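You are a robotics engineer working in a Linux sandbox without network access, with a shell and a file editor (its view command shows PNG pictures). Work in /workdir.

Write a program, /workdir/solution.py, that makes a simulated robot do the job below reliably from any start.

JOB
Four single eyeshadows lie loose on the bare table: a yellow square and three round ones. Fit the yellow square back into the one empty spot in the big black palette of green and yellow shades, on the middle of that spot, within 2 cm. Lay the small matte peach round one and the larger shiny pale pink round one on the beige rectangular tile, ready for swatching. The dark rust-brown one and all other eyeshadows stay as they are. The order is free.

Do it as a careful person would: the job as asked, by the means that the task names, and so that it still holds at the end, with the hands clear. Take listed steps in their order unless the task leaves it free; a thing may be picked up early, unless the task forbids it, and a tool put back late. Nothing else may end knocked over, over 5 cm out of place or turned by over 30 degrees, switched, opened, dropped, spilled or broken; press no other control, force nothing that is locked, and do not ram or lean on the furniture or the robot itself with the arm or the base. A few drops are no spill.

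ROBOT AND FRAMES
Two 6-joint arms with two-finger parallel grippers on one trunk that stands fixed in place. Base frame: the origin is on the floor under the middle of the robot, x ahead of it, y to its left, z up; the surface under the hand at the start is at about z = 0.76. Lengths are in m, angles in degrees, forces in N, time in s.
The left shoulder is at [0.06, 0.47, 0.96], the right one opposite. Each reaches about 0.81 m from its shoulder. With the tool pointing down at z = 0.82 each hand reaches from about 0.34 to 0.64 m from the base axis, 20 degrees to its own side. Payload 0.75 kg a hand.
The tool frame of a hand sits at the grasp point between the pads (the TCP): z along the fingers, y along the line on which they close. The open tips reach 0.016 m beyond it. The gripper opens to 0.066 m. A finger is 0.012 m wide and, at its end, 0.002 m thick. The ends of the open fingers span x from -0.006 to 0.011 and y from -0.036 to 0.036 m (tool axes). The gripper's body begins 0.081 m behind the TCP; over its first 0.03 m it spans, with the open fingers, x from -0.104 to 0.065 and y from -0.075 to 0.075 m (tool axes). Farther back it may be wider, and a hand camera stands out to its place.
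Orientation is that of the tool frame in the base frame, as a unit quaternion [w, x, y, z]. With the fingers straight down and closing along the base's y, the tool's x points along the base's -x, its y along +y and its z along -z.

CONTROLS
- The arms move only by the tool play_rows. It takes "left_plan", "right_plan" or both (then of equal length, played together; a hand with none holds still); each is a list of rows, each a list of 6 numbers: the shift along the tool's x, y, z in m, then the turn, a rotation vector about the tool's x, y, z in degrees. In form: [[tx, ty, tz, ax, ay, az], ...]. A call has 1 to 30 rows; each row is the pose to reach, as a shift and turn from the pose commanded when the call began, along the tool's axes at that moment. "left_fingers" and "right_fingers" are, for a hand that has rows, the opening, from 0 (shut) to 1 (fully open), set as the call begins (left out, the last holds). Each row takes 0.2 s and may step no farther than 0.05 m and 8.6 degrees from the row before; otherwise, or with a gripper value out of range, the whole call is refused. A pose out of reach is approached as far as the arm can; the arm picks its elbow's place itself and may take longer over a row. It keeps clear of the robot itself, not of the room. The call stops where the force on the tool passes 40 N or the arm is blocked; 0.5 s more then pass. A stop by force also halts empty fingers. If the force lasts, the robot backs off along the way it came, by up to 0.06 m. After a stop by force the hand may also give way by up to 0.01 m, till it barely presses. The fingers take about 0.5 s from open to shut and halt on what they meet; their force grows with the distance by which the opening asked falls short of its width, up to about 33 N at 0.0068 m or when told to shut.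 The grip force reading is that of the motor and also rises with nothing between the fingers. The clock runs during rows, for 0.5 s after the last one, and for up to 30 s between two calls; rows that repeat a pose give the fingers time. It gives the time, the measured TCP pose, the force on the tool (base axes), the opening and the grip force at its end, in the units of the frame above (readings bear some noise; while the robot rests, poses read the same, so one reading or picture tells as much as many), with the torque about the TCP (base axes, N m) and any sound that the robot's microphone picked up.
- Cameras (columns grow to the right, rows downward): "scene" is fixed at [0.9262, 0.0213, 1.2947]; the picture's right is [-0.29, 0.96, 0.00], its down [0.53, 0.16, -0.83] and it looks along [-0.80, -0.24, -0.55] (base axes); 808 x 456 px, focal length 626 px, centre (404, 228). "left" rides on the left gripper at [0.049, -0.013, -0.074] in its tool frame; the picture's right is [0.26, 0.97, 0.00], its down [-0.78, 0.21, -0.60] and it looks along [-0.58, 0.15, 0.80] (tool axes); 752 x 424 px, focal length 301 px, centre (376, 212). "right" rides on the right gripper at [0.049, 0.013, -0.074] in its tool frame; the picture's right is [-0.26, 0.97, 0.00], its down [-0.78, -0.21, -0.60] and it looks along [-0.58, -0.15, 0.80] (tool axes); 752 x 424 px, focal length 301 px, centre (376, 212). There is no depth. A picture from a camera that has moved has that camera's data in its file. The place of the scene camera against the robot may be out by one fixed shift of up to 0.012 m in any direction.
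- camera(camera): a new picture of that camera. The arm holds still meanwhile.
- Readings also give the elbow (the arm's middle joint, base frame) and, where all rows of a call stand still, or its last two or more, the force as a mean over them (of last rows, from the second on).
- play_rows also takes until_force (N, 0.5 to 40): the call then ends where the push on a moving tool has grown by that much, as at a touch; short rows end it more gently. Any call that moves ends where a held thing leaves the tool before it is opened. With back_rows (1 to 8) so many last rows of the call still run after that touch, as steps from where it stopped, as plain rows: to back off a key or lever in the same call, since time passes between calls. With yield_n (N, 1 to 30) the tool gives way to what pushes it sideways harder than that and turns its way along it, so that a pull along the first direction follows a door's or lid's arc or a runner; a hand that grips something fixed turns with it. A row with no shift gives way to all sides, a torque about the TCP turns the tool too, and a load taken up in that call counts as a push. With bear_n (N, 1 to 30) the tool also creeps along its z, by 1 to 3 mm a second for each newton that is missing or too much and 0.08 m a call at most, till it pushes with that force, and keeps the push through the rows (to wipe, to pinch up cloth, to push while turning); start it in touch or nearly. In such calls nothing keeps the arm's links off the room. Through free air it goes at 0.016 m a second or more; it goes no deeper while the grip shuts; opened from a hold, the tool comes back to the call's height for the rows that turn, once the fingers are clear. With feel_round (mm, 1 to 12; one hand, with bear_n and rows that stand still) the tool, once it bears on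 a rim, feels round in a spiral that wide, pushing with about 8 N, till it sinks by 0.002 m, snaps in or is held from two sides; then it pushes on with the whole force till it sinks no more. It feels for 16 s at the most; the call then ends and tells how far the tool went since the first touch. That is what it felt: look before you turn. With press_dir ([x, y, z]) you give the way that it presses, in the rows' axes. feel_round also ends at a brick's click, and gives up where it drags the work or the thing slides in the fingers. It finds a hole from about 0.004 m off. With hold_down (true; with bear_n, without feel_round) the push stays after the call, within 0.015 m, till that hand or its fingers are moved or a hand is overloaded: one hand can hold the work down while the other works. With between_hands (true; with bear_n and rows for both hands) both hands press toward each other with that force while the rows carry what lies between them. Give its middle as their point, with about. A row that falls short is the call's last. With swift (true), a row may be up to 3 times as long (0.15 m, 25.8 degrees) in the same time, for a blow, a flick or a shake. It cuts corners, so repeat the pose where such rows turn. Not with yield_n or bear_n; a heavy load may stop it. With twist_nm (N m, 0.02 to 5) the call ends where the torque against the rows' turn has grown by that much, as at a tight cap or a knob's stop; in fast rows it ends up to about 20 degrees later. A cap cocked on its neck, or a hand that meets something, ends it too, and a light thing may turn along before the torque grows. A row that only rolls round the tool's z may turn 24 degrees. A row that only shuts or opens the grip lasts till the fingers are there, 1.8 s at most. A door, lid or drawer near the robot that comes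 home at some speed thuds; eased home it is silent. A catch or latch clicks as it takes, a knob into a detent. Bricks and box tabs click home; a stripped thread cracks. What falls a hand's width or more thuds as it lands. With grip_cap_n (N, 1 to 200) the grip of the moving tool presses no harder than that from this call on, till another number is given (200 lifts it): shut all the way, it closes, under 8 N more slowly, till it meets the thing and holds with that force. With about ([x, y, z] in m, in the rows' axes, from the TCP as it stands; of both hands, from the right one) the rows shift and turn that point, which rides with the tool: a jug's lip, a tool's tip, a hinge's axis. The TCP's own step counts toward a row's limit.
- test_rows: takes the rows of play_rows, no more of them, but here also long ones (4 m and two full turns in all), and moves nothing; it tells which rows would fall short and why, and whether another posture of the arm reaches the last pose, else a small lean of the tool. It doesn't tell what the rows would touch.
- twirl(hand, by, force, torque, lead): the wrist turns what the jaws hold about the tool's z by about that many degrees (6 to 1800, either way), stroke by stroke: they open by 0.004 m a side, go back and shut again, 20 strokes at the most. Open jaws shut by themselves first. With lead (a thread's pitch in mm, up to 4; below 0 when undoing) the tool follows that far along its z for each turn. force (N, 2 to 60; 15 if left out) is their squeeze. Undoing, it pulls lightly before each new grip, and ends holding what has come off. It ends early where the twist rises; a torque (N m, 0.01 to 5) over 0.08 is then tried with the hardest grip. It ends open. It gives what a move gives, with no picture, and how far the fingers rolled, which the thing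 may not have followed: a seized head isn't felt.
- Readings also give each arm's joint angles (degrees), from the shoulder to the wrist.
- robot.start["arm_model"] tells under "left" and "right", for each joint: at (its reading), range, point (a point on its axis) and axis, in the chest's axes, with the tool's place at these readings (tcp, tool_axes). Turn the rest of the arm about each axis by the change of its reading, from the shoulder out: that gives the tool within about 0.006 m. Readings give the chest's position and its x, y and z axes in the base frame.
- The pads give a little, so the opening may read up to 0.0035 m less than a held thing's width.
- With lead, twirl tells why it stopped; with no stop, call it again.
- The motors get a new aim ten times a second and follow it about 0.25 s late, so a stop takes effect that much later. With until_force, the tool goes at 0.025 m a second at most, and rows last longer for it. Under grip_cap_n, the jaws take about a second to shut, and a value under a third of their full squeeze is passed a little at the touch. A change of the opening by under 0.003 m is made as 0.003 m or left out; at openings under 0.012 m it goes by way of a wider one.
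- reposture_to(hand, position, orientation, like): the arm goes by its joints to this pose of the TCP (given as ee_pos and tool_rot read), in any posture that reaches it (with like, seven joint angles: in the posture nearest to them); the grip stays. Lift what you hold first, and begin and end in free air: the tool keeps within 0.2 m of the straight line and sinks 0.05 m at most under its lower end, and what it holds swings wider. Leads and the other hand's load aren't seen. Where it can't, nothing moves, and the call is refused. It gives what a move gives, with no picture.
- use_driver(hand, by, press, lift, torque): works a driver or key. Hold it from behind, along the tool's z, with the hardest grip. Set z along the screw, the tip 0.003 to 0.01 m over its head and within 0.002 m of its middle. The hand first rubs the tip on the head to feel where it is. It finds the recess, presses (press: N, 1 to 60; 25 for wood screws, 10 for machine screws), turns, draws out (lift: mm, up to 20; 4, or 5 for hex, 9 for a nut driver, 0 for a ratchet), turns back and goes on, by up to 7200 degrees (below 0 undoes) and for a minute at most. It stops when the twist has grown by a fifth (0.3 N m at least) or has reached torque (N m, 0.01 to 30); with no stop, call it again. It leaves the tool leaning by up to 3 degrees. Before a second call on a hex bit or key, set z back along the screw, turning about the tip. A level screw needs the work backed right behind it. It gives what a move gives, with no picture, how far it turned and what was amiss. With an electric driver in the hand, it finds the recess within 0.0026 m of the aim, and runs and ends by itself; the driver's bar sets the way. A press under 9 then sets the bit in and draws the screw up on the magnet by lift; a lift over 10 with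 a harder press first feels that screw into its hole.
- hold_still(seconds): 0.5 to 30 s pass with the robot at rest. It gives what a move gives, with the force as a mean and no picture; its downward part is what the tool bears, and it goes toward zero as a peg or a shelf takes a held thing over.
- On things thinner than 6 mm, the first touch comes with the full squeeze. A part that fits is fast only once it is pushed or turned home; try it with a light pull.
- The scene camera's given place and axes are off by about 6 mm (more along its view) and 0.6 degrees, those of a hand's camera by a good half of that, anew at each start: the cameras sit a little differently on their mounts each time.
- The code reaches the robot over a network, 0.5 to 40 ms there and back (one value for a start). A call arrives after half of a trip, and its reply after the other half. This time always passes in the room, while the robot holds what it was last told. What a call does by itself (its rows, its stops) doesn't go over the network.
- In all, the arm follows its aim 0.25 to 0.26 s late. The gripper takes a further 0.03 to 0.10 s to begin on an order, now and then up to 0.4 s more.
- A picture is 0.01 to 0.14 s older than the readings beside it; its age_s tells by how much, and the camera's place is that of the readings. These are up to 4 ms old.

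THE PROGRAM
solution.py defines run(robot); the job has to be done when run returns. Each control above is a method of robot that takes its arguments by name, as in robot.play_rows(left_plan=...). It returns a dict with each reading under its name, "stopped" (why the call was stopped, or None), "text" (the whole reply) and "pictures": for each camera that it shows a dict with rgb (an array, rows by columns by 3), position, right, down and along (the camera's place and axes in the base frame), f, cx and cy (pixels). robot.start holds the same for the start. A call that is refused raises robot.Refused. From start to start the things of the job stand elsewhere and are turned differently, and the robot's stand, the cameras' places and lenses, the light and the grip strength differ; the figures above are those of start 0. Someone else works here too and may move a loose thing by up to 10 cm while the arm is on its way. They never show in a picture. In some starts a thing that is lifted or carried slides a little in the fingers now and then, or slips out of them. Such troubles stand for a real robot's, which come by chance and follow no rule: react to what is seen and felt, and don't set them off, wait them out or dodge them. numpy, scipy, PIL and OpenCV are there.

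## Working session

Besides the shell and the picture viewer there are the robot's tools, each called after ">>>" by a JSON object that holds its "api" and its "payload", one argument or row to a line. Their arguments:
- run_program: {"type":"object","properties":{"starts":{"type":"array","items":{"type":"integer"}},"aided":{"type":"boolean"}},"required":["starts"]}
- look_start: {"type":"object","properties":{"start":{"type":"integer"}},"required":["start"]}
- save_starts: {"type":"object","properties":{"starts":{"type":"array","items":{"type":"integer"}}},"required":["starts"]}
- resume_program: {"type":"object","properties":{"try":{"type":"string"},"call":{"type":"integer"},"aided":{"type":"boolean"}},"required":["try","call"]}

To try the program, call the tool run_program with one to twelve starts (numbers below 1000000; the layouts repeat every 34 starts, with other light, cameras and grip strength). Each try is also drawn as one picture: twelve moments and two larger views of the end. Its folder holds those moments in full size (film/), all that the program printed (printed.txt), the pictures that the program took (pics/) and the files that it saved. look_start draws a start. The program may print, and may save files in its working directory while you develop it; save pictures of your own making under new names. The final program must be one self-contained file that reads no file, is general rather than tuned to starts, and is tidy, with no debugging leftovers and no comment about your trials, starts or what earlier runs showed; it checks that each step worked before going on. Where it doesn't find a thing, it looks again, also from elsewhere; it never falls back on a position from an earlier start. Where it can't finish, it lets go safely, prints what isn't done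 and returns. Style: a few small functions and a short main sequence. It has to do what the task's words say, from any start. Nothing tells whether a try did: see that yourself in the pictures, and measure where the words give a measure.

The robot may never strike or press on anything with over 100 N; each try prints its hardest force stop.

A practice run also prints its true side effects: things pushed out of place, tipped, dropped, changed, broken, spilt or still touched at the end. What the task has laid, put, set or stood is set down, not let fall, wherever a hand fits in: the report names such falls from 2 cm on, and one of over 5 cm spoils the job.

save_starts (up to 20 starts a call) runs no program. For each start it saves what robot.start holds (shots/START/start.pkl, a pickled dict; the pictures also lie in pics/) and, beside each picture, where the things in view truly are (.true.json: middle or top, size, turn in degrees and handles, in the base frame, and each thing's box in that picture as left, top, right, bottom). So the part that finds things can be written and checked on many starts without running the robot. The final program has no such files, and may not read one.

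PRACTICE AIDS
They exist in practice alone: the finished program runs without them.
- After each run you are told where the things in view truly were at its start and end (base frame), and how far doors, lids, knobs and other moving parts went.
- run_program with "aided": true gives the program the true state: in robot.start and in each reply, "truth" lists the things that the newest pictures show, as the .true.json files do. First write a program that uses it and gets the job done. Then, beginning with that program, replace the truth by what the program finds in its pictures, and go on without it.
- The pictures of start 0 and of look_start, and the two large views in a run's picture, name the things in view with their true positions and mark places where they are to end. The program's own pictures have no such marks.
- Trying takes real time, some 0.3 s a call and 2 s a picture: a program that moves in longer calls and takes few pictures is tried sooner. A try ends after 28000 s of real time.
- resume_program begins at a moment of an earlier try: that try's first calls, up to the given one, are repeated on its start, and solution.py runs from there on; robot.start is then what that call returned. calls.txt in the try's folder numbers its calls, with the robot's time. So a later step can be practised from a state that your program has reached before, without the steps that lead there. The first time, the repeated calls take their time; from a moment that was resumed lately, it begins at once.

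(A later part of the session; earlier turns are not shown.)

>>> {"api": "run_program", "payload": {
  "starts": [134,135,136,137,138,139,140,141,142,143,144,145],
  "aided": false
}}

```text
start 134: the program ran to its end; ended at 151 s after 108 calls; force stops 0; side effects: none; picture: runs/024_start134/film.png
truly, at the start (base frame, m): square light lemon matte eyeshadow middle [0.441, -0.332, 0.762], turned 76.0 degrees; gap among the yellow eyeshadows top [0.531, -0.3, 0.764], turned -90.0 degrees; round peach matte eyeshadow middle [0.311, -0.115, 0.762], turned 12.0 degrees; swatch tile middle [0.388, -0.231, 0.763], turned -58.0 degrees; round salmon metallic eyeshadow middle [0.292, -0.165, 0.762], turned -71.0 degrees; round apricot satin eyeshadow middle [0.523, 0.034, 0.785], turned -90.0 degrees; round scarlet matte eyeshadow middle [0.521, -0.024, 0.779], turned -90.0 degrees; round apricot matte eyeshadow middle [0.527, 0.005, 0.782], turned -90.0 degrees; square dusty raspberry satin eyeshadow middle [0.524, 0.07, 0.788], turned -90.0 degrees; square brick satin eyeshadow middle [0.521, -0.05, 0.776], turned -91.0 degrees; square rosewood shimmer eyeshadow middle [0.549, -0.025, 0.779], turned -91.0 degrees; square apricot matte eyeshadow middle [0.557, 0.001, 0.782], turned -91.0 degrees; round burgundy metallic eyeshadow middle [0.551, 0.07, 0.788], turned -90.0 degrees; round deep watermelon pink matte eyeshadow middle [0.557, 0.035, 0.785], turned -90.0 degrees; round brick satin eyeshadow middle [0.547, -0.052, 0.776], turned -90.0 degrees; square deep coral satin eyeshadow middle [0.576, -0.027, 0.779], turned -91.0 degrees
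truly, at the end (base frame, m): square light lemon matte eyeshadow middle [0.529, -0.295, 0.766], turned 89.0 degrees; gap among the yellow eyeshadows top [0.531, -0.3, 0.764], turned -90.0 degrees; round peach matte eyeshadow middle [0.372, -0.244, 0.769], turned -4.0 degrees; swatch tile middle [0.388, -0.232, 0.763], turned -57.0 degrees; round salmon metallic eyeshadow middle [0.403, -0.221, 0.769], turned -88.0 degrees; release button of the pan lifter middle [0.515, -0.65, 0.88], slid to -0.0 (shut 0.0, open 0.01); recipe board middle [0.32, 0.53, 0.761], turned -90.0 degrees; magnetic pan lifter middle [0.515, -0.65, 0.822], turned -90.0 degrees; rubber stamp middle [0.415, 0.48, 0.799], turned -90.0 degrees; lifter stand middle [0.515, -0.65, 0.782], turned -90.0 degrees; face cloth middle [0.327, -0.827, 0.763], its own corners [[0.224, -0.72, 0.763], [0.219, -0.924, 0.763], [0.424, -0.93, 0.763], [0.429, -0.727, 0.764]], 100% lying open; kitchen scale tare button middle [0.504, 0.48, 0.779], slid to -0.0 (shut 0.0, open 0.002); nine-pan palette middle [0.535, -0.555, 0.765], turned 180.0 degrees; shader brush middle [0.525, -0.802, 0.784], turned 0.0 degrees; kitchen scale middle [0.59, 0.535, 0.769], turned -90.0 degrees; brush rest middle [0.525, -0.815, 0.773], turned -90.0 degrees
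truly, parts that move: release button of the pan lifter slides from 0 (shut) to 10 (open) mm: -0 at the start, -0 to -0 on the way, -0 at the end; kitchen scale tare button slides from 0 (shut) to 2 (open) mm: -0 at the start, -0 to -0 on the way, -0 at the end; nine-pan palette spine turns from 0 (shut) to 90 (open) degrees: -0 at the start, -0 to -0 on the way, -0 at the end
Setback: the pan is not where it was
Done.

start 135: the program ran to its end; ended at 188 s after 129 calls; force stops 0; side effects: none; picture: runs/024_start135/film.png
truly, at the start (base frame, m): square light lemon matte eyeshadow middle [0.345, -0.29, 0.762], turned -70.0 degrees; gap among the yellow eyeshadows top [0.531, -0.3, 0.764], turned -90.0 degrees; round peach matte eyeshadow middle [0.354, -0.08, 0.762], turned 118.0 degrees; swatch tile middle [0.43, -0.084, 0.763], turned 15.0 degrees; round salmon metallic eyeshadow middle [0.446, -0.266, 0.762], turned 126.0 degrees; round dusty rust matte eyeshadow middle [0.31, -0.21, 0.762], turned -90.0 degrees; round scarlet matte eyeshadow middle [0.521, -0.023, 0.779], turned -90.0 degrees; square brick satin eyeshadow middle [0.521, -0.05, 0.776], turned -91.0 degrees; round apricot satin eyeshadow middle [0.523, 0.034, 0.785], turned -90.0 degrees; round apricot matte eyeshadow middle [0.527, 0.005, 0.782], turned -90.0 degrees; square dusty raspberry satin eyeshadow middle [0.524, 0.07, 0.788], turned -90.0 degrees; square rosewood shimmer eyeshadow middle [0.549, -0.025, 0.779], turned -91.0 degrees; round brick satin eyeshadow middle [0.547, -0.052, 0.776], turned -90.0 degrees; square apricot matte eyeshadow middle [0.557, 0.001, 0.782], turned -91.0 degrees; round deep watermelon pink matte eyeshadow middle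 [0.557, 0.036, 0.785], turned -90.0 degrees; round burgundy metallic eyeshadow middle [0.551, 0.07, 0.788], turned -90.0 degrees
truly, at the end (base frame, m): square light lemon matte eyeshadow middle [0.53, -0.293, 0.766], turned -90.0 degrees; gap among the yellow eyeshadows top [0.531, -0.3, 0.764], turned -90.0 degrees; round peach matte eyeshadow middle [0.434, -0.103, 0.769], turned 108.0 degrees; swatch tile middle [0.43, -0.084, 0.763], turned 15.0 degrees; round salmon metallic eyeshadow middle [0.425, -0.064, 0.769], turned 144.0 degrees; release button of the pan lifter middle [0.515, -0.65, 0.88], slid to -0.0 (shut 0.0, open 0.01); recipe board middle [0.32, 0.53, 0.761], turned -90.0 degrees; magnetic pan lifter middle [0.515, -0.65, 0.822], turned -90.0 degrees; rubber stamp middle [0.415, 0.48, 0.799], turned -90.0 degrees; lifter stand middle [0.515, -0.65, 0.782], turned -90.0 degrees; face cloth middle [0.327, -0.827, 0.763], its own corners [[0.224, -0.72, 0.763], [0.219, -0.924, 0.763], [0.424, -0.93, 0.763], [0.43, -0.727, 0.764]], 100% lying open; nine-pan palette middle [0.535, -0.555, 0.765], turned -180.0 degrees; shader brush middle [0.525, -0.802, 0.784], turned 0.0 degrees; kitchen scale middle [0.59, 0.535, 0.769], turned -90.0 degrees; brush rest middle [0.525, -0.815, 0.773], turned -90.0 degrees; round olive shimmer eyeshadow middle [0.504, -0.403, 0.766], turned -90.0 degrees
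truly, parts that move: release button of the pan lifter slides from 0 (shut) to 10 (open) mm: -0 at the start, -0 to -0 on the way, -0 at the end; nine-pan palette spine turns from 0 (shut) to 90 (open) degrees: -0 at the start, -0 to -0 on the way, -0 at the end
Setback: the pan was not gripped
Setback: the pan is not where it was
Done.

start 136: the program ran to its end; ended at 161 s after 118 calls; force stops 0; side effects: none; picture: runs/024_start136/film.png
truly, at the start (base frame, m): square light lemon matte eyeshadow middle [0.393, -0.395, 0.762], turned -93.0 degrees; gap among the yellow eyeshadows top [0.531, -0.3, 0.764], turned -90.0 degrees; round peach matte eyeshadow middle [0.371, -0.061, 0.762], turned 75.0 degrees; swatch tile middle [0.406, -0.273, 0.763], turned 152.0 degrees; round salmon metallic eyeshadow middle [0.281, -0.287, 0.762], turned -148.0 degrees; release button of the pan lifter middle [0.515, -0.65, 0.88], slid to -0.0 (shut 0.0, open 0.01); round olive shimmer eyeshadow middle [0.504, -0.403, 0.766], turned -90.0 degrees; round olive satin eyeshadow middle [0.507, -0.377, 0.766], turned -90.0 degrees; round dusty rust matte eyeshadow middle [0.31, -0.21, 0.762], turned -90.0 degrees; square fern green matte eyeshadow middle [0.503, -0.35, 0.766], turned -90.0 degrees; round khaki glitter eyeshadow middle [0.531, -0.404, 0.766], turned -90.0 degrees; magnetic pan lifter middle [0.515, -0.65, 0.822], turned -90.0 degrees; round scarlet matte eyeshadow middle [0.521, -0.024, 0.779], turned -90.0 degrees; nine-pan palette middle [0.535, -0.555, 0.765], turned 180.0 degrees; round apricot satin eyeshadow middle [0.523, 0.034, 0.785], turned -90.0 degrees; round apricot matte eyeshadow middle [0.527, 0.005, 0.782],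 turned -90.0 degrees
truly, at the end (base frame, m): square light lemon matte eyeshadow middle [0.53, -0.296, 0.766], turned -89.0 degrees; gap among the yellow eyeshadows top [0.531, -0.3, 0.764], turned -90.0 degrees; round peach matte eyeshadow middle [0.399, -0.29, 0.769], turned 48.0 degrees; swatch tile middle [0.406, -0.273, 0.763], turned 152.0 degrees; round salmon metallic eyeshadow middle [0.414, -0.257, 0.769], turned -159.0 degrees; release button of the pan lifter middle [0.515, -0.65, 0.88], slid to -0.0 (shut 0.0, open 0.01); recipe board middle [0.32, 0.53, 0.761], turned -90.0 degrees; magnetic pan lifter middle [0.515, -0.65, 0.822], turned -90.0 degrees; rubber stamp middle [0.415, 0.48, 0.799], turned -90.0 degrees; lifter stand middle [0.515, -0.65, 0.782], turned -90.0 degrees; face cloth middle [0.327, -0.827, 0.763], its own corners [[0.224, -0.72, 0.763], [0.219, -0.924, 0.763], [0.424, -0.93, 0.763], [0.429, -0.727, 0.764]], 100% lying open; kitchen scale tare button middle [0.504, 0.48, 0.779], slid to -0.0 (shut 0.0, open 0.002); nine-pan palette middle [0.535, -0.555, 0.765], turned 180.0 degrees; shader brush middle [0.525, -0.802, 0.784], turned 0.0 degrees; kitchen scale middle [0.59, 0.535, 0.769], turned -90.0 degrees; round olive shimmer eyeshadow middle [0.504, -0.403, 0.766], turned -90.0 degrees
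truly, parts that move: release button of the pan lifter slides from 0 (shut) to 10 (open) mm: -0 at the start, -0 to -0 on the way, -0 at the end; kitchen scale tare button slides from 0 (shut) to 2 (open) mm: -0 at the start, -0 to -0 on the way, -0 at the end; nine-pan palette spine turns from 0 (shut) to 90 (open) degrees: -0 at the start, -0 to -0 on the way, -0 at the end
Setback: stopped in row 5 (right hand): the held thing left the tool; the commanded pose is now the measured one
Done.

start 137: the program ran to its end; ended at 168 s after 112 calls; force stops 0; side effects: none; picture: runs/024_start137/film.png
truly, at the start (base frame, m): square light lemon matte eyeshadow middle [0.298, -0.391, 0.762], turned 80.0 degrees; gap among the yellow eyeshadows top [0.531, -0.3, 0.764], turned -90.0 degrees; round peach matte eyeshadow middle [0.46, 0.034, 0.762], turned 113.0 degrees; swatch tile middle [0.31, -0.101, 0.763], turned 27.0 degrees; round salmon metallic eyeshadow middle [0.38, -0.315, 0.762], turned 110.0 degrees; round dusty rust matte eyeshadow middle [0.31, -0.21, 0.762], turned -90.0 degrees; round olive shimmer eyeshadow middle [0.504, -0.403, 0.766], turned -90.0 degrees; round scarlet matte eyeshadow middle [0.521, -0.024, 0.779], turned -90.0 degrees; square brick satin eyeshadow middle [0.521, -0.05, 0.776], turned -91.0 degrees; round olive satin eyeshadow middle [0.507, -0.377, 0.766], turned -90.0 degrees; round apricot matte eyeshadow middle [0.527, 0.005, 0.782], turned -90.0 degrees; round apricot satin eyeshadow middle [0.523, 0.034, 0.785], turned -90.0 degrees; square fern green matte eyeshadow middle [0.503, -0.35, 0.766], turned -90.0 degrees; round khaki glitter eyeshadow middle [0.531, -0.404, 0.766], turned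 -90.0 degrees; square moss matte eyeshadow middle [0.537, -0.376, 0.766], turned -81.0 degrees; square dusty raspberry satin eyeshadow middle [0.524, 0.07, 0.788], turned -90.0 degrees
truly, at the end (base frame, m): square light lemon matte eyeshadow middle [0.53, -0.295, 0.766], turned 97.0 degrees; gap among the yellow eyeshadows top [0.531, -0.3, 0.764], turned -90.0 degrees; round peach matte eyeshadow middle [0.328, -0.106, 0.769], turned 65.0 degrees; swatch tile middle [0.31, -0.101, 0.763], turned 27.0 degrees; round salmon metallic eyeshadow middle [0.285, -0.105, 0.769], turned 124.0 degrees; release button of the pan lifter middle [0.515, -0.65, 0.88], slid to -0.0 (shut 0.0, open 0.01); magnetic pan lifter middle [0.515, -0.65, 0.822], turned -90.0 degrees; lifter stand middle [0.515, -0.65, 0.782], turned -90.0 degrees; face cloth middle [0.327, -0.827, 0.763], its own corners [[0.224, -0.72, 0.763], [0.219, -0.924, 0.763], [0.424, -0.93, 0.763], [0.429, -0.727, 0.764]], 100% lying open; nine-pan palette middle [0.535, -0.555, 0.765], turned 180.0 degrees; shader brush middle [0.525, -0.802, 0.784], turned 0.0 degrees; brush rest middle [0.525, -0.815, 0.773], turned -90.0 degrees; round olive shimmer eyeshadow middle [0.504, -0.403, 0.766], turned -90.0 degrees; nine-pan palette spine middle [0.595, -0.555, 0.761], turned to -0.0 degrees (shut 0.0, open 90.0); blending brush middle [0.525, -0.828, 0.784], turned 0.0 degrees; round khaki glitter eyeshadow middle [0.531, -0.404, 0.766], turned -90.0 degrees
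truly, parts that move: nine-pan palette spine turns from 0 (shut) to 90 (open) degrees: -0 at the start, -0 to -0 on the way, -0 at the end; release button of the pan lifter slides from 0 (shut) to 10 (open) mm: -0 at the start, -0 to -0 on the way, -0 at the end
Setback: stopped in row 3 (right hand): the held thing left the tool; the commanded pose is now the measured one
Setback: stopped in row 7 (right hand): the held thing left the tool; the commanded pose is now the measured one
Done.

start 138: the program ran to its end; ended at 156 s after 109 calls; force stops 0; side effects: none; picture: runs/024_start138/film.png
truly, at the start (base frame, m): square light lemon matte eyeshadow middle [0.389, -0.237, 0.762], turned -97.0 degrees; gap among the yellow eyeshadows top [0.531, -0.3, 0.764], turned -90.0 degrees; round peach matte eyeshadow middle [0.283, -0.09, 0.762], turned -30.0 degrees; swatch tile middle [0.378, -0.051, 0.763], turned 174.0 degrees; round salmon metallic eyeshadow middle [0.274, -0.293, 0.762], turned -104.0 degrees; round dusty rust matte eyeshadow middle [0.31, -0.21, 0.762], turned -90.0 degrees; round olive shimmer eyeshadow middle [0.504, -0.403, 0.766], turned -90.0 degrees; round olive satin eyeshadow middle [0.507, -0.377, 0.766], turned -90.0 degrees; square fern green matte eyeshadow middle [0.503, -0.35, 0.766], turned -90.0 degrees; round khaki glitter eyeshadow middle [0.531, -0.404, 0.766], turned -90.0 degrees; square moss matte eyeshadow middle [0.537, -0.376, 0.766], turned -81.0 degrees; round leaf green satin eyeshadow middle [0.53, -0.35, 0.766], turned -90.0 degrees; round jade satin eyeshadow middle [0.513, -0.323, 0.766], turned -90.0 degrees; round olive metallic eyeshadow middle [0.557, -0.404, 0.766], turned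 -90.0 degrees; round scarlet matte eyeshadow middle [0.521, -0.024, 0.779], turned -90.0 degrees; round mustard satin eyeshadow middle [0.503, -0.299, 0.766], turned -90.0 degrees
truly, at the end (base frame, m): square light lemon matte eyeshadow middle [0.532, -0.294, 0.766], turned -88.0 degrees; gap among the yellow eyeshadows top [0.531, -0.3, 0.764], turned -90.0 degrees; round peach matte eyeshadow middle [0.364, -0.074, 0.769], turned -36.0 degrees; swatch tile middle [0.38, -0.053, 0.763], turned 175.0 degrees; round salmon metallic eyeshadow middle [0.381, -0.034, 0.769], turned -76.0 degrees; release button of the pan lifter middle [0.515, -0.65, 0.88], slid to -0.0 (shut 0.0, open 0.01); magnetic pan lifter middle [0.515, -0.65, 0.822], turned -90.0 degrees; lifter stand middle [0.515, -0.65, 0.782], turned -90.0 degrees; face cloth middle [0.327, -0.827, 0.763], its own corners [[0.224, -0.72, 0.763], [0.219, -0.924, 0.763], [0.424, -0.93, 0.763], [0.429, -0.727, 0.764]], 100% lying open; nine-pan palette middle [0.535, -0.555, 0.765], turned 180.0 degrees; shader brush middle [0.525, -0.802, 0.784], turned 0.0 degrees; round olive shimmer eyeshadow middle [0.504, -0.403, 0.766], turned -90.0 degrees; nine-pan palette spine middle [0.595, -0.555, 0.761], turned to -0.0 degrees (shut 0.0, open 90.0); brush rest middle [0.525, -0.815, 0.773], turned -90.0 degrees; blending brush middle [0.525, -0.828, 0.784], turned 0.0 degrees; round khaki glitter eyeshadow middle [0.531, -0.404, 0.766], turned -90.0 degrees
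truly, parts that move: nine-pan palette spine turns from 0 (shut) to 90 (open) degrees: -0 at the start, -0 to -0 on the way, -0 at the end; release button of the pan lifter slides from 0 (shut) to 10 (open) mm: -0 at the start, -0 to -0 on the way, -0 at the end
Setback: the pan is not where it was
Done.

start 139: the program ran to its end; ended at 145 s after 103 calls; force stops 0; side effects: none; picture: runs/024_start139/film.png
truly, at the start (base frame, m): square light lemon matte eyeshadow middle [0.303, -0.309, 0.762], turned -141.0 degrees; gap among the yellow eyeshadows top [0.531, -0.3, 0.764], turned -90.0 degrees; round peach matte eyeshadow middle [0.299, -0.078, 0.762], turned 3.0 degrees; swatch tile middle [0.402, -0.124, 0.763], turned -130.0 degrees; round salmon metallic eyeshadow middle [0.334, -0.369, 0.762], turned -44.0 degrees; round dusty rust matte eyeshadow middle [0.31, -0.21, 0.762], turned -90.0 degrees; round apricot satin eyeshadow middle [0.523, 0.034, 0.785], turned -90.0 degrees; round scarlet matte eyeshadow middle [0.521, -0.023, 0.779], turned -90.0 degrees; round apricot matte eyeshadow middle [0.527, 0.005, 0.782], turned -90.0 degrees; square brick satin eyeshadow middle [0.521, -0.05, 0.776], turned -91.0 degrees; square dusty raspberry satin eyeshadow middle [0.524, 0.07, 0.788], turned -90.0 degrees; square rosewood shimmer eyeshadow middle [0.549, -0.025, 0.779], turned -91.0 degrees; round brick satin eyeshadow middle [0.547, -0.052, 0.776], turned -90.0 degrees; round burgundy metallic eyeshadow middle [0.551, 0.07, 0.788], turned -90.0 degrees; square apricot matte eyeshadow middle [0.557, 0.001, 0.782], turned -91.0 degrees; round olive shimmer eyeshadow middle [0.504, -0.403, 0.766], turned -90.0 degrees
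truly, at the end (base frame, m): square light lemon matte eyeshadow middle [0.532, -0.295, 0.766], turned 179.0 degrees; gap among the yellow eyeshadows top [0.531, -0.3, 0.764], turned -90.0 degrees; round peach matte eyeshadow middle [0.415, -0.138, 0.769], turned -13.0 degrees; swatch tile middle [0.402, -0.125, 0.763], turned -130.0 degrees; round salmon metallic eyeshadow middle [0.385, -0.11, 0.769], turned -18.0 degrees; release button of the pan lifter middle [0.515, -0.65, 0.88], slid to -0.0 (shut 0.0, open 0.01); rubber stamp middle [0.415, 0.48, 0.799], turned -90.0 degrees; magnetic pan lifter middle [0.515, -0.65, 0.822], turned -90.0 degrees; lifter stand middle [0.515, -0.65, 0.782], turned -90.0 degrees; face cloth middle [0.327, -0.827, 0.763], its own corners [[0.224, -0.72, 0.763], [0.219, -0.924, 0.763], [0.424, -0.93, 0.763], [0.43, -0.727, 0.764]], 100% lying open; nine-pan palette middle [0.535, -0.555, 0.765], turned -180.0 degrees; shader brush middle [0.525, -0.802, 0.784], turned 0.0 degrees; kitchen scale middle [0.59, 0.535, 0.769], turned -90.0 degrees; brush rest middle [0.525, -0.815, 0.773], turned -90.0 degrees; blending brush middle [0.525, -0.827, 0.784], turned 0.0 degrees; round olive shimmer eyeshadow middle [0.504, -0.403, 0.766], turned -90.0 degrees
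truly, parts that move: nine-pan palette spine turns from 0 (shut) to 90 (open) degrees: -0 at the start, -0 to -0 on the way, -0 at the end; release button of the pan lifter slides from 0 (shut) to 10 (open) mm: -0 at the start, -0 to -0 on the way, -0 at the end
Done.

start 140: the program ran to its end; ended at 145 s after 104 calls; force stops 0; side effects: none; picture: runs/024_start140/film.png
truly, at the start (base frame, m): square light lemon matte eyeshadow middle [0.329, -0.374, 0.762], turned -174.0 degrees; gap among the yellow eyeshadows top [0.531, -0.3, 0.764], turned -90.0 degrees; round peach matte eyeshadow middle [0.351, -0.019, 0.762], turned 127.0 degrees; swatch tile middle [0.376, -0.155, 0.763], turned -161.0 degrees; round salmon metallic eyeshadow middle [0.304, -0.283, 0.762], turned 91.0 degrees; round dusty rust matte eyeshadow middle [0.31, -0.21, 0.762], turned -90.0 degrees; round scarlet matte eyeshadow middle [0.521, -0.024, 0.779], turned -90.0 degrees; round apricot satin eyeshadow middle [0.523, 0.034, 0.785], turned -90.0 degrees; square brick satin eyeshadow middle [0.521, -0.05, 0.776], turned -91.0 degrees; round apricot matte eyeshadow middle [0.527, 0.005, 0.782], turned -90.0 degrees; square dusty raspberry satin eyeshadow middle [0.524, 0.07, 0.788], turned -90.0 degrees; square rosewood shimmer eyeshadow middle [0.549, -0.025, 0.779], turned -91.0 degrees; round brick satin eyeshadow middle [0.547, -0.052, 0.776], turned -90.0 degrees; square apricot matte eyeshadow middle [0.557, 0.001, 0.782], turned -91.0 degrees; round deep watermelon pink matte eyeshadow middle [0.557, 0.035, 0.785], turned -90.0 degrees; round burgundy metallic eyeshadow middle [0.551, 0.07, 0.788], turned -90.0 degrees
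truly, at the end (base frame, m): square light lemon matte eyeshadow middle [0.529, -0.295, 0.766], turned 179.0 degrees; gap among the yellow eyeshadows top [0.531, -0.3, 0.764], turned -90.0 degrees; round peach matte eyeshadow middle [0.38, -0.177, 0.769], turned 113.0 degrees; swatch tile middle [0.376, -0.155, 0.763], turned -161.0 degrees; round salmon metallic eyeshadow middle [0.37, -0.135, 0.769], turned 101.0 degrees; release button of the pan lifter middle [0.515, -0.65, 0.88], slid to -0.0 (shut 0.0, open 0.01); recipe board middle [0.32, 0.53, 0.761], turned -90.0 degrees; rubber stamp middle [0.415, 0.48, 0.799], turned -90.0 degrees; magnetic pan lifter middle [0.515, -0.65, 0.822], turned -90.0 degrees; lifter stand middle [0.515, -0.65, 0.782], turned -90.0 degrees; kitchen scale tare button middle [0.504, 0.48, 0.779], slid to -0.0 (shut 0.0, open 0.002); face cloth middle [0.327, -0.827, 0.763], its own corners [[0.224, -0.72, 0.763], [0.219, -0.924, 0.763], [0.424, -0.93, 0.763], [0.429, -0.727, 0.764]], 100% lying open; nine-pan palette middle [0.535, -0.555, 0.765], turned 180.0 degrees; shader brush middle [0.525, -0.802, 0.784], turned 0.0 degrees; kitchen scale middle [0.59, 0.535, 0.769], turned -90.0 degrees; brush rest middle [0.525, -0.815, 0.773], turned -90.0 degrees
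truly, parts that move: kitchen scale tare button slides from 0 (shut) to 2 (open) mm: -0 at the start, -0 to -0 on the way, -0 at the end; nine-pan palette spine turns from 0 (shut) to 90 (open) degrees: -0 at the start, -0 to -0 on the way, -0 at the end; release button of the pan lifter slides from 0 (shut) to 10 (open) mm: -0 at the start, -0 to -0 on the way, -0 at the end
Done.

start 141: the program ran to its end; ended at 156 s after 108 calls; force stops 0; side effects: none; picture: runs/024_start141/film.png
truly, at the start (base frame, m): square light lemon matte eyeshadow middle [0.311, -0.178, 0.762], turned 51.0 degrees; gap among the yellow eyeshadows top [0.531, -0.2, 0.764], turned -90.0 degrees; round peach matte eyeshadow middle [0.404, 0.188, 0.762], turned -57.0 degrees; swatch tile middle [0.379, 0.063, 0.763], turned 16.0 degrees; round salmon metallic eyeshadow middle [0.44, -0.169, 0.762], turned 48.0 degrees; square fern green matte eyeshadow middle [0.503, -0.25, 0.766], turned -90.0 degrees; round olive satin eyeshadow middle [0.507, -0.276, 0.766], turned -90.0 degrees; round olive shimmer eyeshadow middle [0.504, -0.303, 0.766], turned -90.0 degrees; round jade satin eyeshadow middle [0.513, -0.223, 0.766], turned -90.0 degrees; round mustard satin eyeshadow middle [0.503, -0.198, 0.766], turned -90.0 degrees; round leaf green satin eyeshadow middle [0.53, -0.249, 0.766], turned -90.0 degrees; round khaki glitter eyeshadow middle [0.531, -0.304, 0.766], turned -90.0 degrees; square moss matte eyeshadow middle [0.537, -0.276, 0.766], turned -81.0 degrees; round chartreuse shimmer eyeshadow middle [0.503, -0.172, 0.766], turned -90.0 degrees; round jade satin eyeshadow middle [0.54, -0.223, 0.766], turned -90.0 degrees; round fern green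 satin eyeshadow middle [0.557, -0.252, 0.766], turned -90.0 degrees
truly, at the end (base frame, m): square light lemon matte eyeshadow middle [0.529, -0.195, 0.766], turned -1.0 degrees; gap among the yellow eyeshadows top [0.531, -0.2, 0.764], turned -90.0 degrees; round peach matte eyeshadow middle [0.386, 0.042, 0.769], turned -72.0 degrees; swatch tile middle [0.379, 0.063, 0.763], turned 16.0 degrees; round salmon metallic eyeshadow middle [0.373, 0.081, 0.769], turned 64.0 degrees; rubber stamp middle [0.415, 0.58, 0.799], turned -90.0 degrees; recipe board middle [0.32, 0.63, 0.761], turned -90.0 degrees; release button of the pan lifter middle [0.515, -0.55, 0.88], slid to -0.0 (shut 0.0, open 0.01); face cloth middle [0.327, -0.727, 0.763], its own corners [[0.224, -0.62, 0.763], [0.219, -0.824, 0.763], [0.424, -0.83, 0.763], [0.43, -0.627, 0.764]], 100% lying open; magnetic pan lifter middle [0.515, -0.55, 0.822], turned -90.0 degrees; lifter stand middle [0.515, -0.55, 0.782], turned -90.0 degrees; shader brush middle [0.525, -0.702, 0.784], turned 0.0 degrees; brush rest middle [0.525, -0.715, 0.773], turned -90.0 degrees; blending brush middle [0.525, -0.727, 0.784], turned 0.0 degrees; mixing dish middle [0.525, 0.485, 0.775], turned -90.0 degrees; nine-pan palette middle [0.535, -0.455, 0.765], turned -180.0 degrees
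truly, parts that move: nine-pan palette spine turns from 0 (shut) to 90 (open) degrees: -0 at the start, -0 to -0 on the way, -0 at the end; shuttle of the pan press slides from 0 (shut) to 60 (open) mm: 60 at the start, 60 to 60 on the way, 60 at the end; ram of the pan press slides from 0 (shut) to 29 (open) mm: 0 at the start, 0 to 0 on the way, 0 at the end; nine-pan palette lid turns from 0 (shut) to 180 (open) degrees: 180 at the start, 180 to 180 on the way, 180 at the end; release button of the pan lifter slides from 0 (shut) to 10 (open) mm: -0 at the start, -0 to -0 on the way, -0 at the end
Done.

start 142: the program ran to its end; ended at 146 s after 101 calls; force stops 0; side effects: none; picture: runs/024_start142/film.png
truly, at the start (base frame, m): square light lemon matte eyeshadow middle [0.351, -0.363, 0.762], turned 28.0 degrees; gap among the yellow eyeshadows top [0.531, -0.3, 0.764], turned -90.0 degrees; round peach matte eyeshadow middle [0.326, 0.023, 0.762], turned 75.0 degrees; swatch tile middle [0.316, -0.068, 0.763], turned 173.0 degrees; round salmon metallic eyeshadow middle [0.374, -0.244, 0.762], turned -153.0 degrees; round dusty rust matte eyeshadow middle [0.31, -0.21, 0.762], turned -90.0 degrees; round olive shimmer eyeshadow middle [0.504, -0.403, 0.766], turned -90.0 degrees; round scarlet matte eyeshadow middle [0.521, -0.024, 0.779], turned -90.0 degrees; square brick satin eyeshadow middle [0.521, -0.05, 0.776], turned -91.0 degrees; round olive satin eyeshadow middle [0.507, -0.377, 0.766], turned -90.0 degrees; round apricot matte eyeshadow middle [0.527, 0.005, 0.782], turned -90.0 degrees; square fern green matte eyeshadow middle [0.503, -0.35, 0.766], turned -90.0 degrees; round apricot satin eyeshadow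 middle [0.523, 0.034, 0.785], turned -90.0 degrees; round khaki glitter eyeshadow middle [0.531, -0.404, 0.766], turned -90.0 degrees; square dusty raspberry satin eyeshadow middle [0.524, 0.07, 0.788], turned -90.0 degrees; square moss matte eyeshadow middle [0.537, -0.376, 0.766], turned -81.0 degrees
truly, at the end (base frame, m): square light lemon matte eyeshadow middle [0.533, -0.295, 0.766], turned -3.0 degrees; gap among the yellow eyeshadows top [0.531, -0.3, 0.764], turned -90.0 degrees; round peach matte eyeshadow middle [0.314, -0.089, 0.769], turned 71.0 degrees; swatch tile middle [0.316, -0.068, 0.763], turned 173.0 degrees; round salmon metallic eyeshadow middle [0.32, -0.048, 0.769], turned -132.0 degrees; release button of the pan lifter middle [0.515, -0.65, 0.88], slid to -0.0 (shut 0.0, open 0.01); magnetic pan lifter middle [0.515, -0.65, 0.822], turned -90.0 degrees; lifter stand middle [0.515, -0.65, 0.782], turned -90.0 degrees; kitchen scale tare button middle [0.504, 0.48, 0.779], slid to -0.0 (shut 0.0, open 0.002); face cloth middle [0.327, -0.827, 0.763], its own corners [[0.224, -0.72, 0.763], [0.219, -0.924, 0.763], [0.424, -0.93, 0.763], [0.429, -0.727, 0.764]], 100% lying open; nine-pan palette middle [0.535, -0.555, 0.765], turned 180.0 degrees; shader brush middle [0.525, -0.802, 0.784], turned 0.0 degrees; kitchen scale middle [0.59, 0.535, 0.769], turned -90.0 degrees; brush rest middle [0.525, -0.815, 0.773], turned -90.0 degrees; round olive shimmer eyeshadow middle [0.504, -0.403, 0.766], turned -90.0 degrees; nine-pan palette spine middle [0.595, -0.555, 0.761], turned to -0.0 degrees (shut 0.0, open 90.0)
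truly, parts that move: kitchen scale tare button slides from 0 (shut) to 2 (open) mm: -0 at the start, -0 to -0 on the way, -0 at the end; nine-pan palette spine turns from 0 (shut) to 90 (open) degrees: -0 at the start, -0 to -0 on the way, -0 at the end; release button of the pan lifter slides from 0 (shut) to 10 (open) mm: -0 at the start, -0 to -0 on the way, -0 at the end
Done.

start 143: the program ran to its end; ended at 152 s after 108 calls; force stops 0; side effects: none; picture: runs/024_start143/film.png
truly, at the start (base frame, m): square light lemon matte eyeshadow middle [0.434, -0.321, 0.762], turned 130.0 degrees; gap among the yellow eyeshadows top [0.531, -0.3, 0.764], turned -90.0 degrees; round peach matte eyeshadow middle [0.427, 0.003, 0.762], turned 79.0 degrees; swatch tile middle [0.322, -0.114, 0.763], turned -78.0 degrees; round salmon metallic eyeshadow middle [0.44, -0.139, 0.762], turned -112.0 degrees; round dusty rust matte eyeshadow middle [0.31, -0.21, 0.762], turned -90.0 degrees; round scarlet matte eyeshadow middle [0.521, -0.023, 0.779], turned -90.0 degrees; square brick satin eyeshadow middle [0.521, -0.05, 0.776], turned -91.0 degrees; round apricot satin eyeshadow middle [0.523, 0.034, 0.785], turned -90.0 degrees; round apricot matte eyeshadow middle [0.527, 0.005, 0.782], turned -90.0 degrees; square dusty raspberry satin eyeshadow middle [0.524, 0.07, 0.788], turned -90.0 degrees; square fern green matte eyeshadow middle [0.503, -0.35, 0.766], turned -90.0 degrees; round olive satin eyeshadow middle [0.507, -0.376, 0.766], turned -90.0 degrees; round mustard satin eyeshadow middle [0.503, -0.298, 0.766], turned -90.0 degrees; round jade satin eyeshadow middle [0.513, -0.323, 0.766], turned -90.0 degrees; round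 olive shimmer eyeshadow middle [0.504, -0.403, 0.766], turned -90.0 degrees
truly, at the end (base frame, m): square light lemon matte eyeshadow middle [0.53, -0.296, 0.766], turned 91.0 degrees; gap among the yellow eyeshadows top [0.531, -0.3, 0.764], turned -90.0 degrees; round peach matte eyeshadow middle [0.301, -0.106, 0.769], turned 87.0 degrees; swatch tile middle [0.324, -0.115, 0.763], turned -78.0 degrees; round salmon metallic eyeshadow middle [0.341, -0.112, 0.769], turned -99.0 degrees; release button of the pan lifter middle [0.515, -0.65, 0.88], slid to -0.0 (shut 0.0, open 0.01); recipe board middle [0.32, 0.53, 0.761], turned -90.0 degrees; rubber stamp middle [0.415, 0.48, 0.799], turned -90.0 degrees; magnetic pan lifter middle [0.515, -0.65, 0.822], turned -90.0 degrees; lifter stand middle [0.515, -0.65, 0.782], turned -90.0 degrees; kitchen scale tare button middle [0.504, 0.48, 0.779], slid to -0.0 (shut 0.0, open 0.002); face cloth middle [0.327, -0.827, 0.763], its own corners [[0.224, -0.72, 0.763], [0.219, -0.924, 0.763], [0.424, -0.93, 0.763], [0.43, -0.727, 0.764]], 100% lying open; nine-pan palette middle [0.535, -0.555, 0.765], turned -180.0 degrees; shader brush middle [0.525, -0.802, 0.784], turned 0.0 degrees; kitchen scale middle [0.59, 0.535, 0.769], turned -90.0 degrees; brush rest middle [0.525, -0.815, 0.773], turned -90.0 degrees
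truly, parts that move: kitchen scale tare button slides from 0 (shut) to 2 (open) mm: -0 at the start, -0 to -0 on the way, -0 at the end; release button of the pan lifter slides from 0 (shut) to 10 (open) mm: -0 at the start, -0 to -0 on the way, -0 at the end
Done.

start 144: the program ran to its end; ended at 210 s after 150 calls; force stops 0; side effects: none; picture: runs/024_start144/film.png
truly, at the start (base frame, m): square light lemon matte eyeshadow middle [0.335, -0.287, 0.762], turned -130.0 degrees; gap among the yellow eyeshadows top [0.531, -0.3, 0.764], turned -90.0 degrees; round peach matte eyeshadow middle [0.439, -0.039, 0.762], turned -144.0 degrees; swatch tile middle [0.389, -0.217, 0.763], turned 100.0 degrees; round salmon metallic eyeshadow middle [0.315, -0.157, 0.762], turned -160.0 degrees; round dusty rust matte eyeshadow middle [0.31, -0.21, 0.762], turned -90.0 degrees; square brick satin eyeshadow middle [0.521, -0.05, 0.776], turned -91.0 degrees; round scarlet matte eyeshadow middle [0.521, -0.024, 0.779], turned -90.0 degrees; round apricot matte eyeshadow middle [0.527, 0.005, 0.782], turned -90.0 degrees; round apricot satin eyeshadow middle [0.523, 0.034, 0.785], turned -90.0 degrees; square dusty raspberry satin eyeshadow middle [0.524, 0.07, 0.788], turned -90.0 degrees; round brick satin eyeshadow middle [0.547, -0.052, 0.776], turned -90.0 degrees; square rosewood shimmer eyeshadow middle [0.549, -0.025, 0.779], turned -91.0 degrees; round olive shimmer eyeshadow middle [0.504, -0.403, 0.766], turned -90.0 degrees; square apricot matte eyeshadow middle [0.557, 0.001, 0.782], turned -91.0 degrees; round olive satin eyeshadow middle [0.507, -0.377, 0.766], turned -90.0 degrees
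truly, at the end (base frame, m): square light lemon matte eyeshadow middle [0.53, -0.294, 0.766], turned -178.0 degrees; gap among the yellow eyeshadows top [0.531, -0.3, 0.764], turned -90.0 degrees; round peach matte eyeshadow middle [0.367, -0.221, 0.769], turned -154.0 degrees; swatch tile middle [0.389, -0.217, 0.763], turned 100.0 degrees; round salmon metallic eyeshadow middle [0.412, -0.211, 0.769], turned -174.0 degrees; release button of the pan lifter middle [0.515, -0.65, 0.88], slid to -0.0 (shut 0.0, open 0.01); recipe board middle [0.32, 0.53, 0.761], turned -90.0 degrees; magnetic pan lifter middle [0.515, -0.65, 0.822], turned -90.0 degrees; rubber stamp middle [0.415, 0.48, 0.799], turned -90.0 degrees; lifter stand middle [0.515, -0.65, 0.782], turned -90.0 degrees; face cloth middle [0.327, -0.827, 0.763], its own corners [[0.224, -0.72, 0.763], [0.219, -0.924, 0.763], [0.424, -0.93, 0.763], [0.429, -0.727, 0.764]], 100% lying open; kitchen scale tare button middle [0.504, 0.48, 0.779], slid to -0.0 (shut 0.0, open 0.002); nine-pan palette middle [0.535, -0.555, 0.765], turned 180.0 degrees; shader brush middle [0.525, -0.802, 0.784], turned 0.0 degrees; kitchen scale middle [0.59, 0.535, 0.769], turned -90.0 degrees; brush rest middle [0.525, -0.815, 0.773], turned -90.0 degrees
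truly, parts that move: kitchen scale tare button slides from 0 (shut) to 2 (open) mm: -0 at the start, -0 to -0 on the way, -0 at the end; nine-pan palette spine turns from 0 (shut) to 90 (open) degrees: -0 at the start, -0 to -0 on the way, -0 at the end; release button of the pan lifter slides from 0 (shut) to 10 (open) mm: -0 at the start, -0 to -0 on the way, -0 at the end
Setback: stopped in row 3 (right hand): the held thing left the tool; the commanded pose is now the measured one
Setback: the pan was not gripped
Done.

start 145: the program ran to its end; ended at 142 s after 102 calls; force stops 0; side effects: none; picture: runs/024_start145/film.png
truly, at the start (base frame, m): square light lemon matte eyeshadow middle [0.346, -0.298, 0.762], turned -173.0 degrees; gap among the yellow eyeshadows top [0.531, -0.3, 0.764], turned -90.0 degrees; round peach matte eyeshadow middle [0.459, -0.084, 0.762], turned -63.0 degrees; swatch tile middle [0.305, -0.141, 0.763], turned 65.0 degrees; round salmon metallic eyeshadow middle [0.374, -0.356, 0.762], turned -134.0 degrees; round dusty rust matte eyeshadow middle [0.31, -0.21, 0.762], turned -90.0 degrees; square brick satin eyeshadow middle [0.521, -0.05, 0.776], turned -91.0 degrees; round scarlet matte eyeshadow middle [0.521, -0.024, 0.779], turned -90.0 degrees; round apricot matte eyeshadow middle [0.527, 0.005, 0.782], turned -90.0 degrees; round apricot satin eyeshadow middle [0.523, 0.034, 0.785], turned -90.0 degrees; round brick satin eyeshadow middle [0.547, -0.052, 0.776], turned -90.0 degrees; square dusty raspberry satin eyeshadow middle [0.524, 0.07, 0.788], turned -90.0 degrees; square rosewood shimmer eyeshadow middle [0.549, -0.025, 0.779], turned -91.0 degrees; square apricot matte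 eyeshadow middle [0.557, 0.001, 0.782], turned -91.0 degrees; round deep watermelon pink matte eyeshadow middle [0.557, 0.035, 0.785], turned -90.0 degrees; round burgundy metallic eyeshadow middle [0.551, 0.07, 0.788], turned -90.0 degrees
truly, at the end (base frame, m): square light lemon matte eyeshadow middle [0.532, -0.295, 0.766], turned 180.0 degrees; gap among the yellow eyeshadows top [0.531, -0.3, 0.764], turned -90.0 degrees; round peach matte eyeshadow middle [0.288, -0.134, 0.769], turned -35.0 degrees; swatch tile middle [0.307, -0.142, 0.763], turned 65.0 degrees; round salmon metallic eyeshadow middle [0.324, -0.151, 0.769], turned -105.0 degrees; release button of the pan lifter middle [0.515, -0.65, 0.88], slid to -0.0 (shut 0.0, open 0.01); recipe board middle [0.32, 0.53, 0.761], turned -90.0 degrees; magnetic pan lifter middle [0.515, -0.65, 0.822], turned -90.0 degrees; rubber stamp middle [0.415, 0.48, 0.799], turned -90.0 degrees; lifter stand middle [0.515, -0.65, 0.782], turned -90.0 degrees; face cloth middle [0.327, -0.827, 0.763], its own corners [[0.224, -0.72, 0.763], [0.219, -0.924, 0.763], [0.424, -0.93, 0.763], [0.429, -0.727, 0.764]], 100% lying open; kitchen scale tare button middle [0.504, 0.48, 0.779], slid to -0.0 (shut 0.0, open 0.002); nine-pan palette middle [0.535, -0.555, 0.765], turned 180.0 degrees; shader brush middle [0.525, -0.802, 0.784], turned 0.0 degrees; kitchen scale middle [0.59, 0.535, 0.769], turned -90.0 degrees; brush rest middle [0.525, -0.815, 0.773], turned -90.0 degrees
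truly, parts that move: kitchen scale tare button slides from 0 (shut) to 2 (open) mm: -0 at the start, -0 to -0 on the way, -0 at the end; nine-pan palette spine turns from 0 (shut) to 90 (open) degrees: -0 at the start, -0 to -0 on the way, -0 at the end; release button of the pan lifter slides from 0 (shut) to 10 (open) mm: -0 at the start, -0 to -0 on the way, -0 at the end
Done.
```

```bash
cd /workdir && cat > tmp/final_check.py <<'E'
import numpy as np
R={134:((.529,-.295,.766),(.531,-.3),(.372,-.244,.769),(.403,-.221,.769),(.388,-.232),-57),
135:((.53,-.293,.766),(.531,-.3),(.434,-.103,.769),(.425,-.064,.769),(.43,-.084),15),
136:((.53,-.296,.766),(.531,-.3),(.399,-.29,.769),(.414,-.257,.769),(.406,-.273),152),
137:((.53,-.295,.766),(.531,-.3),(.328,-.106,.769),(.285,-.105,.769),(.31,-.101),27),
138:((.532,-.294,.766),(.531,-.3),(.364,-.074,.769),(.381,-.034,.769),(.38,-.053),175),
139:((.532,-.295,.766),(.531,-.3),(.415,-.138,.769),(.385,-.11,.769),(.402,-.125),-130),
140:((.529,-.295,.766),(.531,-.3),(.38,-.177,.769),(.37,-.135,.769),(.376,-.155),-161),
141:((.529,-.195,.766),(.531,-.2),(.386,.042,.769),(.373,.081,.769),(.379,.063),16),
142:((.533,-.295,.766),(.531,-.3),(.314,-.089,.769),(.32,-.048,.769),(.316,-.068),173),
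143:((.53,-.296,.766),(.531,-.3),(.301,-.106,.769),(.341,-.112,.769),(.324,-.115),-78),
144:((.53,-.294,.766),(.531,-.3),(.367,-.221,.769),(.412,-.211,.769),(.389,-.217),100),
145:((.532,-.295,.766),(.531,-.3),(.288,-.134,.769),(.324,-.151,.769),(.307,-.142),65)}
for s,(sq,g,a,b,t,y) in R.items():
    y=np.radians(y);M=np.array([[np.cos(y),np.sin(y)],[-np.sin(y),np.cos(y)]])
    loc=[M@(np.array(p[:2])-t) for p in (a,b)]
    print(s,'square off %.1f mm'%(1000*np.linalg.norm(np.array(sq[:2])-g)),'rounds in tile frame',np.round(1000*np.array(loc)).tolist(),'rim margins',[round(1000*(np.min(np.array([.035,.05])-abs(l))-.013)) for l in loc])
E
python tmp/final_check.py; ls runs/024_start135; grep -c . runs/024_start135/calls.txt
```

```text
134 square off 5.4 mm rounds in tile frame [[1.0, -20.0], [-1.0, 19.0]] rim margins [17, 18]
135 square off 7.1 mm rounds in tile frame [[-1.0, -19.0], [0.0, 21.0]] rim margins [18, 16]
136 square off 4.1 mm rounds in tile frame [[-2.0, 18.0], [0.0, -18.0]] rim margins [19, 19]
137 square off 5.1 mm rounds in tile frame [[14.0, -13.0], [-24.0, 8.0]] rim margins [8, -2]
138 square off 6.1 mm rounds in tile frame [[14.0, 22.0], [1.0, -19.0]] rim margins [8, 18]
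139 square off 5.1 mm rounds in tile frame [[2.0, 18.0], [-1.0, -23.0]] rim margins [19, 14]
140 square off 5.4 mm rounds in tile frame [[3.0, 22.0], [-1.0, -21.0]] rim margins [15, 16]
141 square off 5.4 mm rounds in tile frame [[1.0, -22.0], [-1.0, 19.0]] rim margins [15, 18]
142 square off 5.4 mm rounds in tile frame [[-1.0, 21.0], [-2.0, -20.0]] rim margins [16, 17]
143 square off 4.1 mm rounds in tile frame [[-14.0, -21.0], [1.0, 17.0]] rim margins [8, 20]
144 square off 6.1 mm rounds in tile frame [[-0.0, 22.0], [2.0, -24.0]] rim margins [15, 13]
145 square off 5.1 mm rounds in tile frame [[-1.0, 21.0], [-1.0, -19.0]] rim margins [16, 18]
calls.txt
film
film.png
pics
printed.txt
solution.py
129
```

View /workdir/runs/024_start135/film.png

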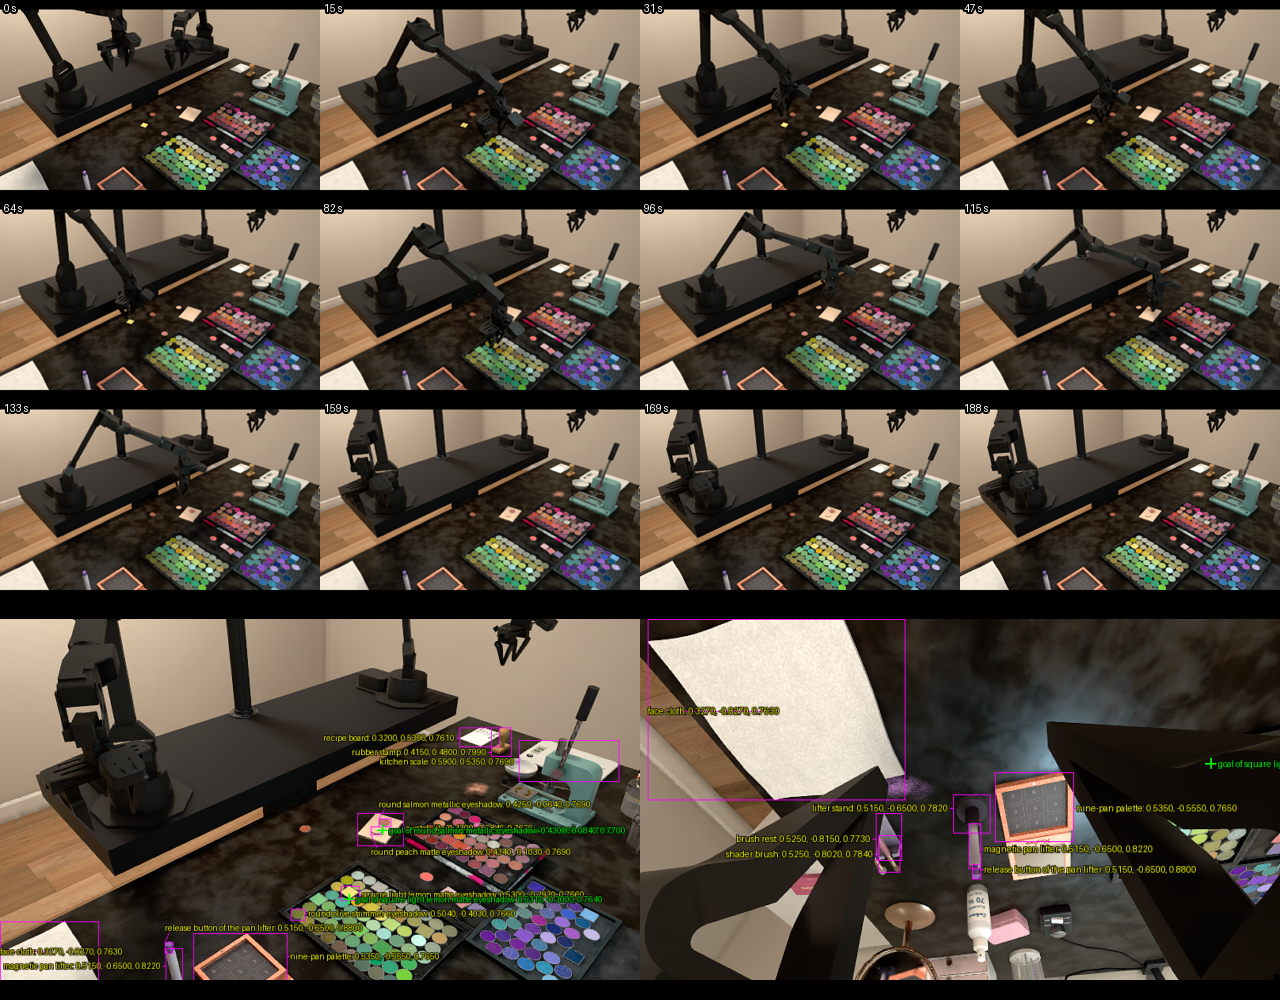

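View /workdir/runs/024_start144/film.png

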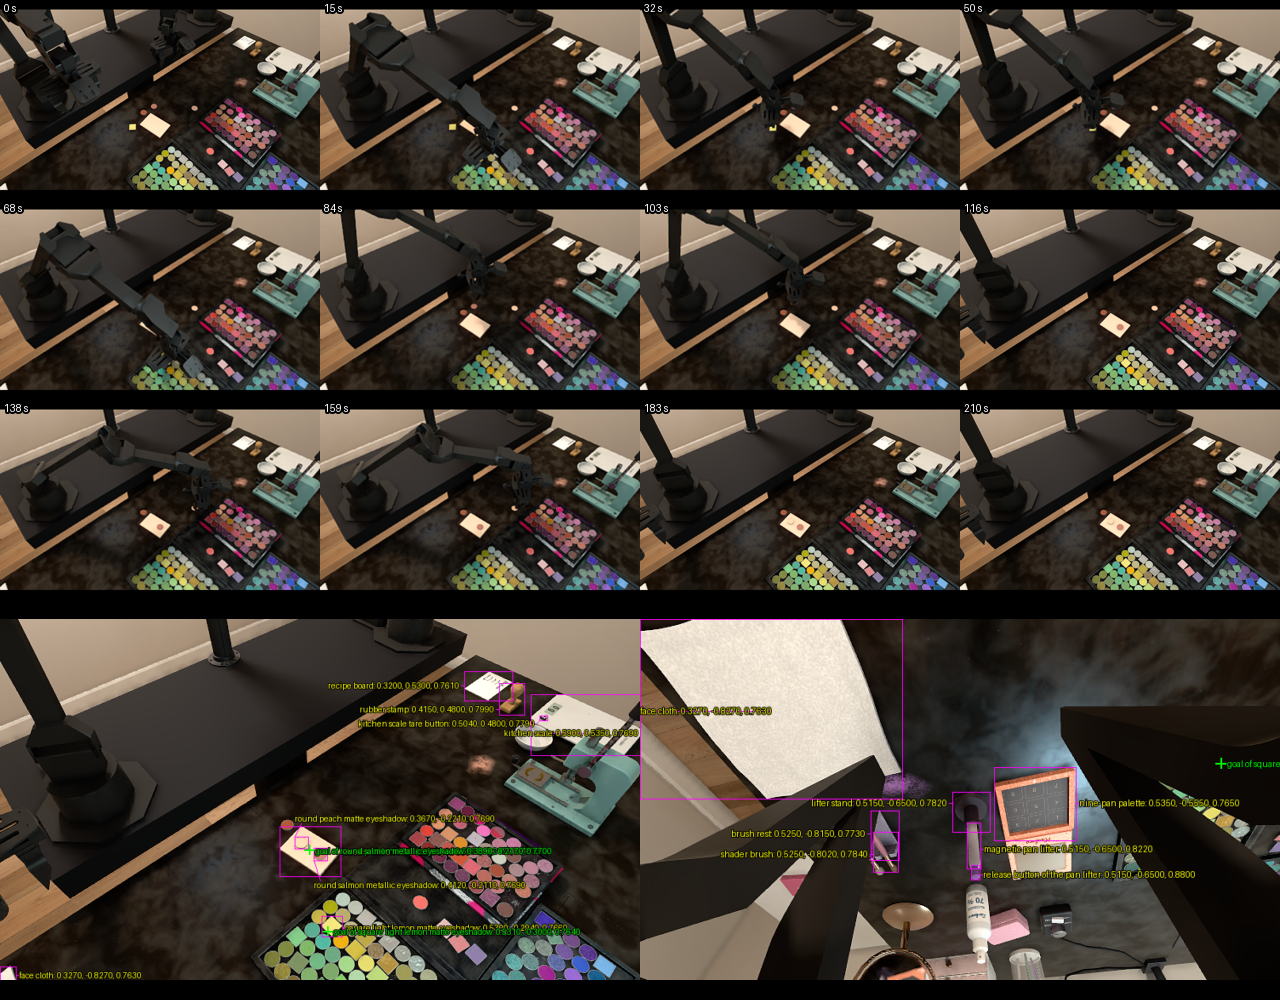

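```bash
cd /workdir && ls runs/024_start137/pics | tail -12; cut -c1-170 runs/024_start137/calls.txt | tail -62
```

```text
122_scene.json
122_scene.png
124_right.json
124_right.png
127_scene.json
127_scene.png
129_right.json
129_right.png
132_scene.json
132_scene.png
134_right.json
134_right.png
51 74.6 s play_rows
52 74.6 s camera
53 77.3 s play_rows
54 77.3 s camera
55 79.2 s play_rows
56 79.2 s camera
57 80.7 s play_rows
58 80.7 s camera
59 82.8 s play_rows
60 83.8 s play_rows
61 84.5 s play_rows
62 84.5 s camera
63 87.2 s play_rows
64 88.3 s play_rows
65 90.6 s play_rows
66 93.0 s play_rows
67 94.1 s play_rows
68 98.0 s play_rows
69 98.1 s camera
70 104.2 s play_rows
71 104.2 s camera
72 107.9 s play_rows
73 107.9 s camera
74 109.8 s play_rows
75 109.8 s camera
76 111.3 s play_rows
77 111.3 s camera
78 113.4 s play_rows
79 114.5 s play_rows
80 115.2 s play_rows
81 115.2 s camera
82 116.8 s play_rows
83 116.8 s camera
84 118.7 s play_rows
85 119.6 s play_rows
86 120.3 s play_rows
87 120.3 s camera
88 123.0 s play_rows
89 124.1 s play_rows
90 127.1 s play_rows
91 127.1 s camera
92 128.1 s play_rows
93 128.1 s camera
94 129.7 s play_rows
95 130.6 s play_rows
96 131.3 s play_rows
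97 131.3 s camera
98 134.2 s play_rows
99 135.3 s play_rows
100 140.4 s play_rows
101 140.5 s camera
102 145.3 s play_rows
103 145.3 s camera
104 149.9 s play_rows
105 149.9 s camera
106 154.0 s play_rows
107 154.0 s camera
108 158.7 s play_rows
109 158.7 s camera
110 163.5 s play_rows
111 163.5 s camera
112 168.0 s play_rows
```

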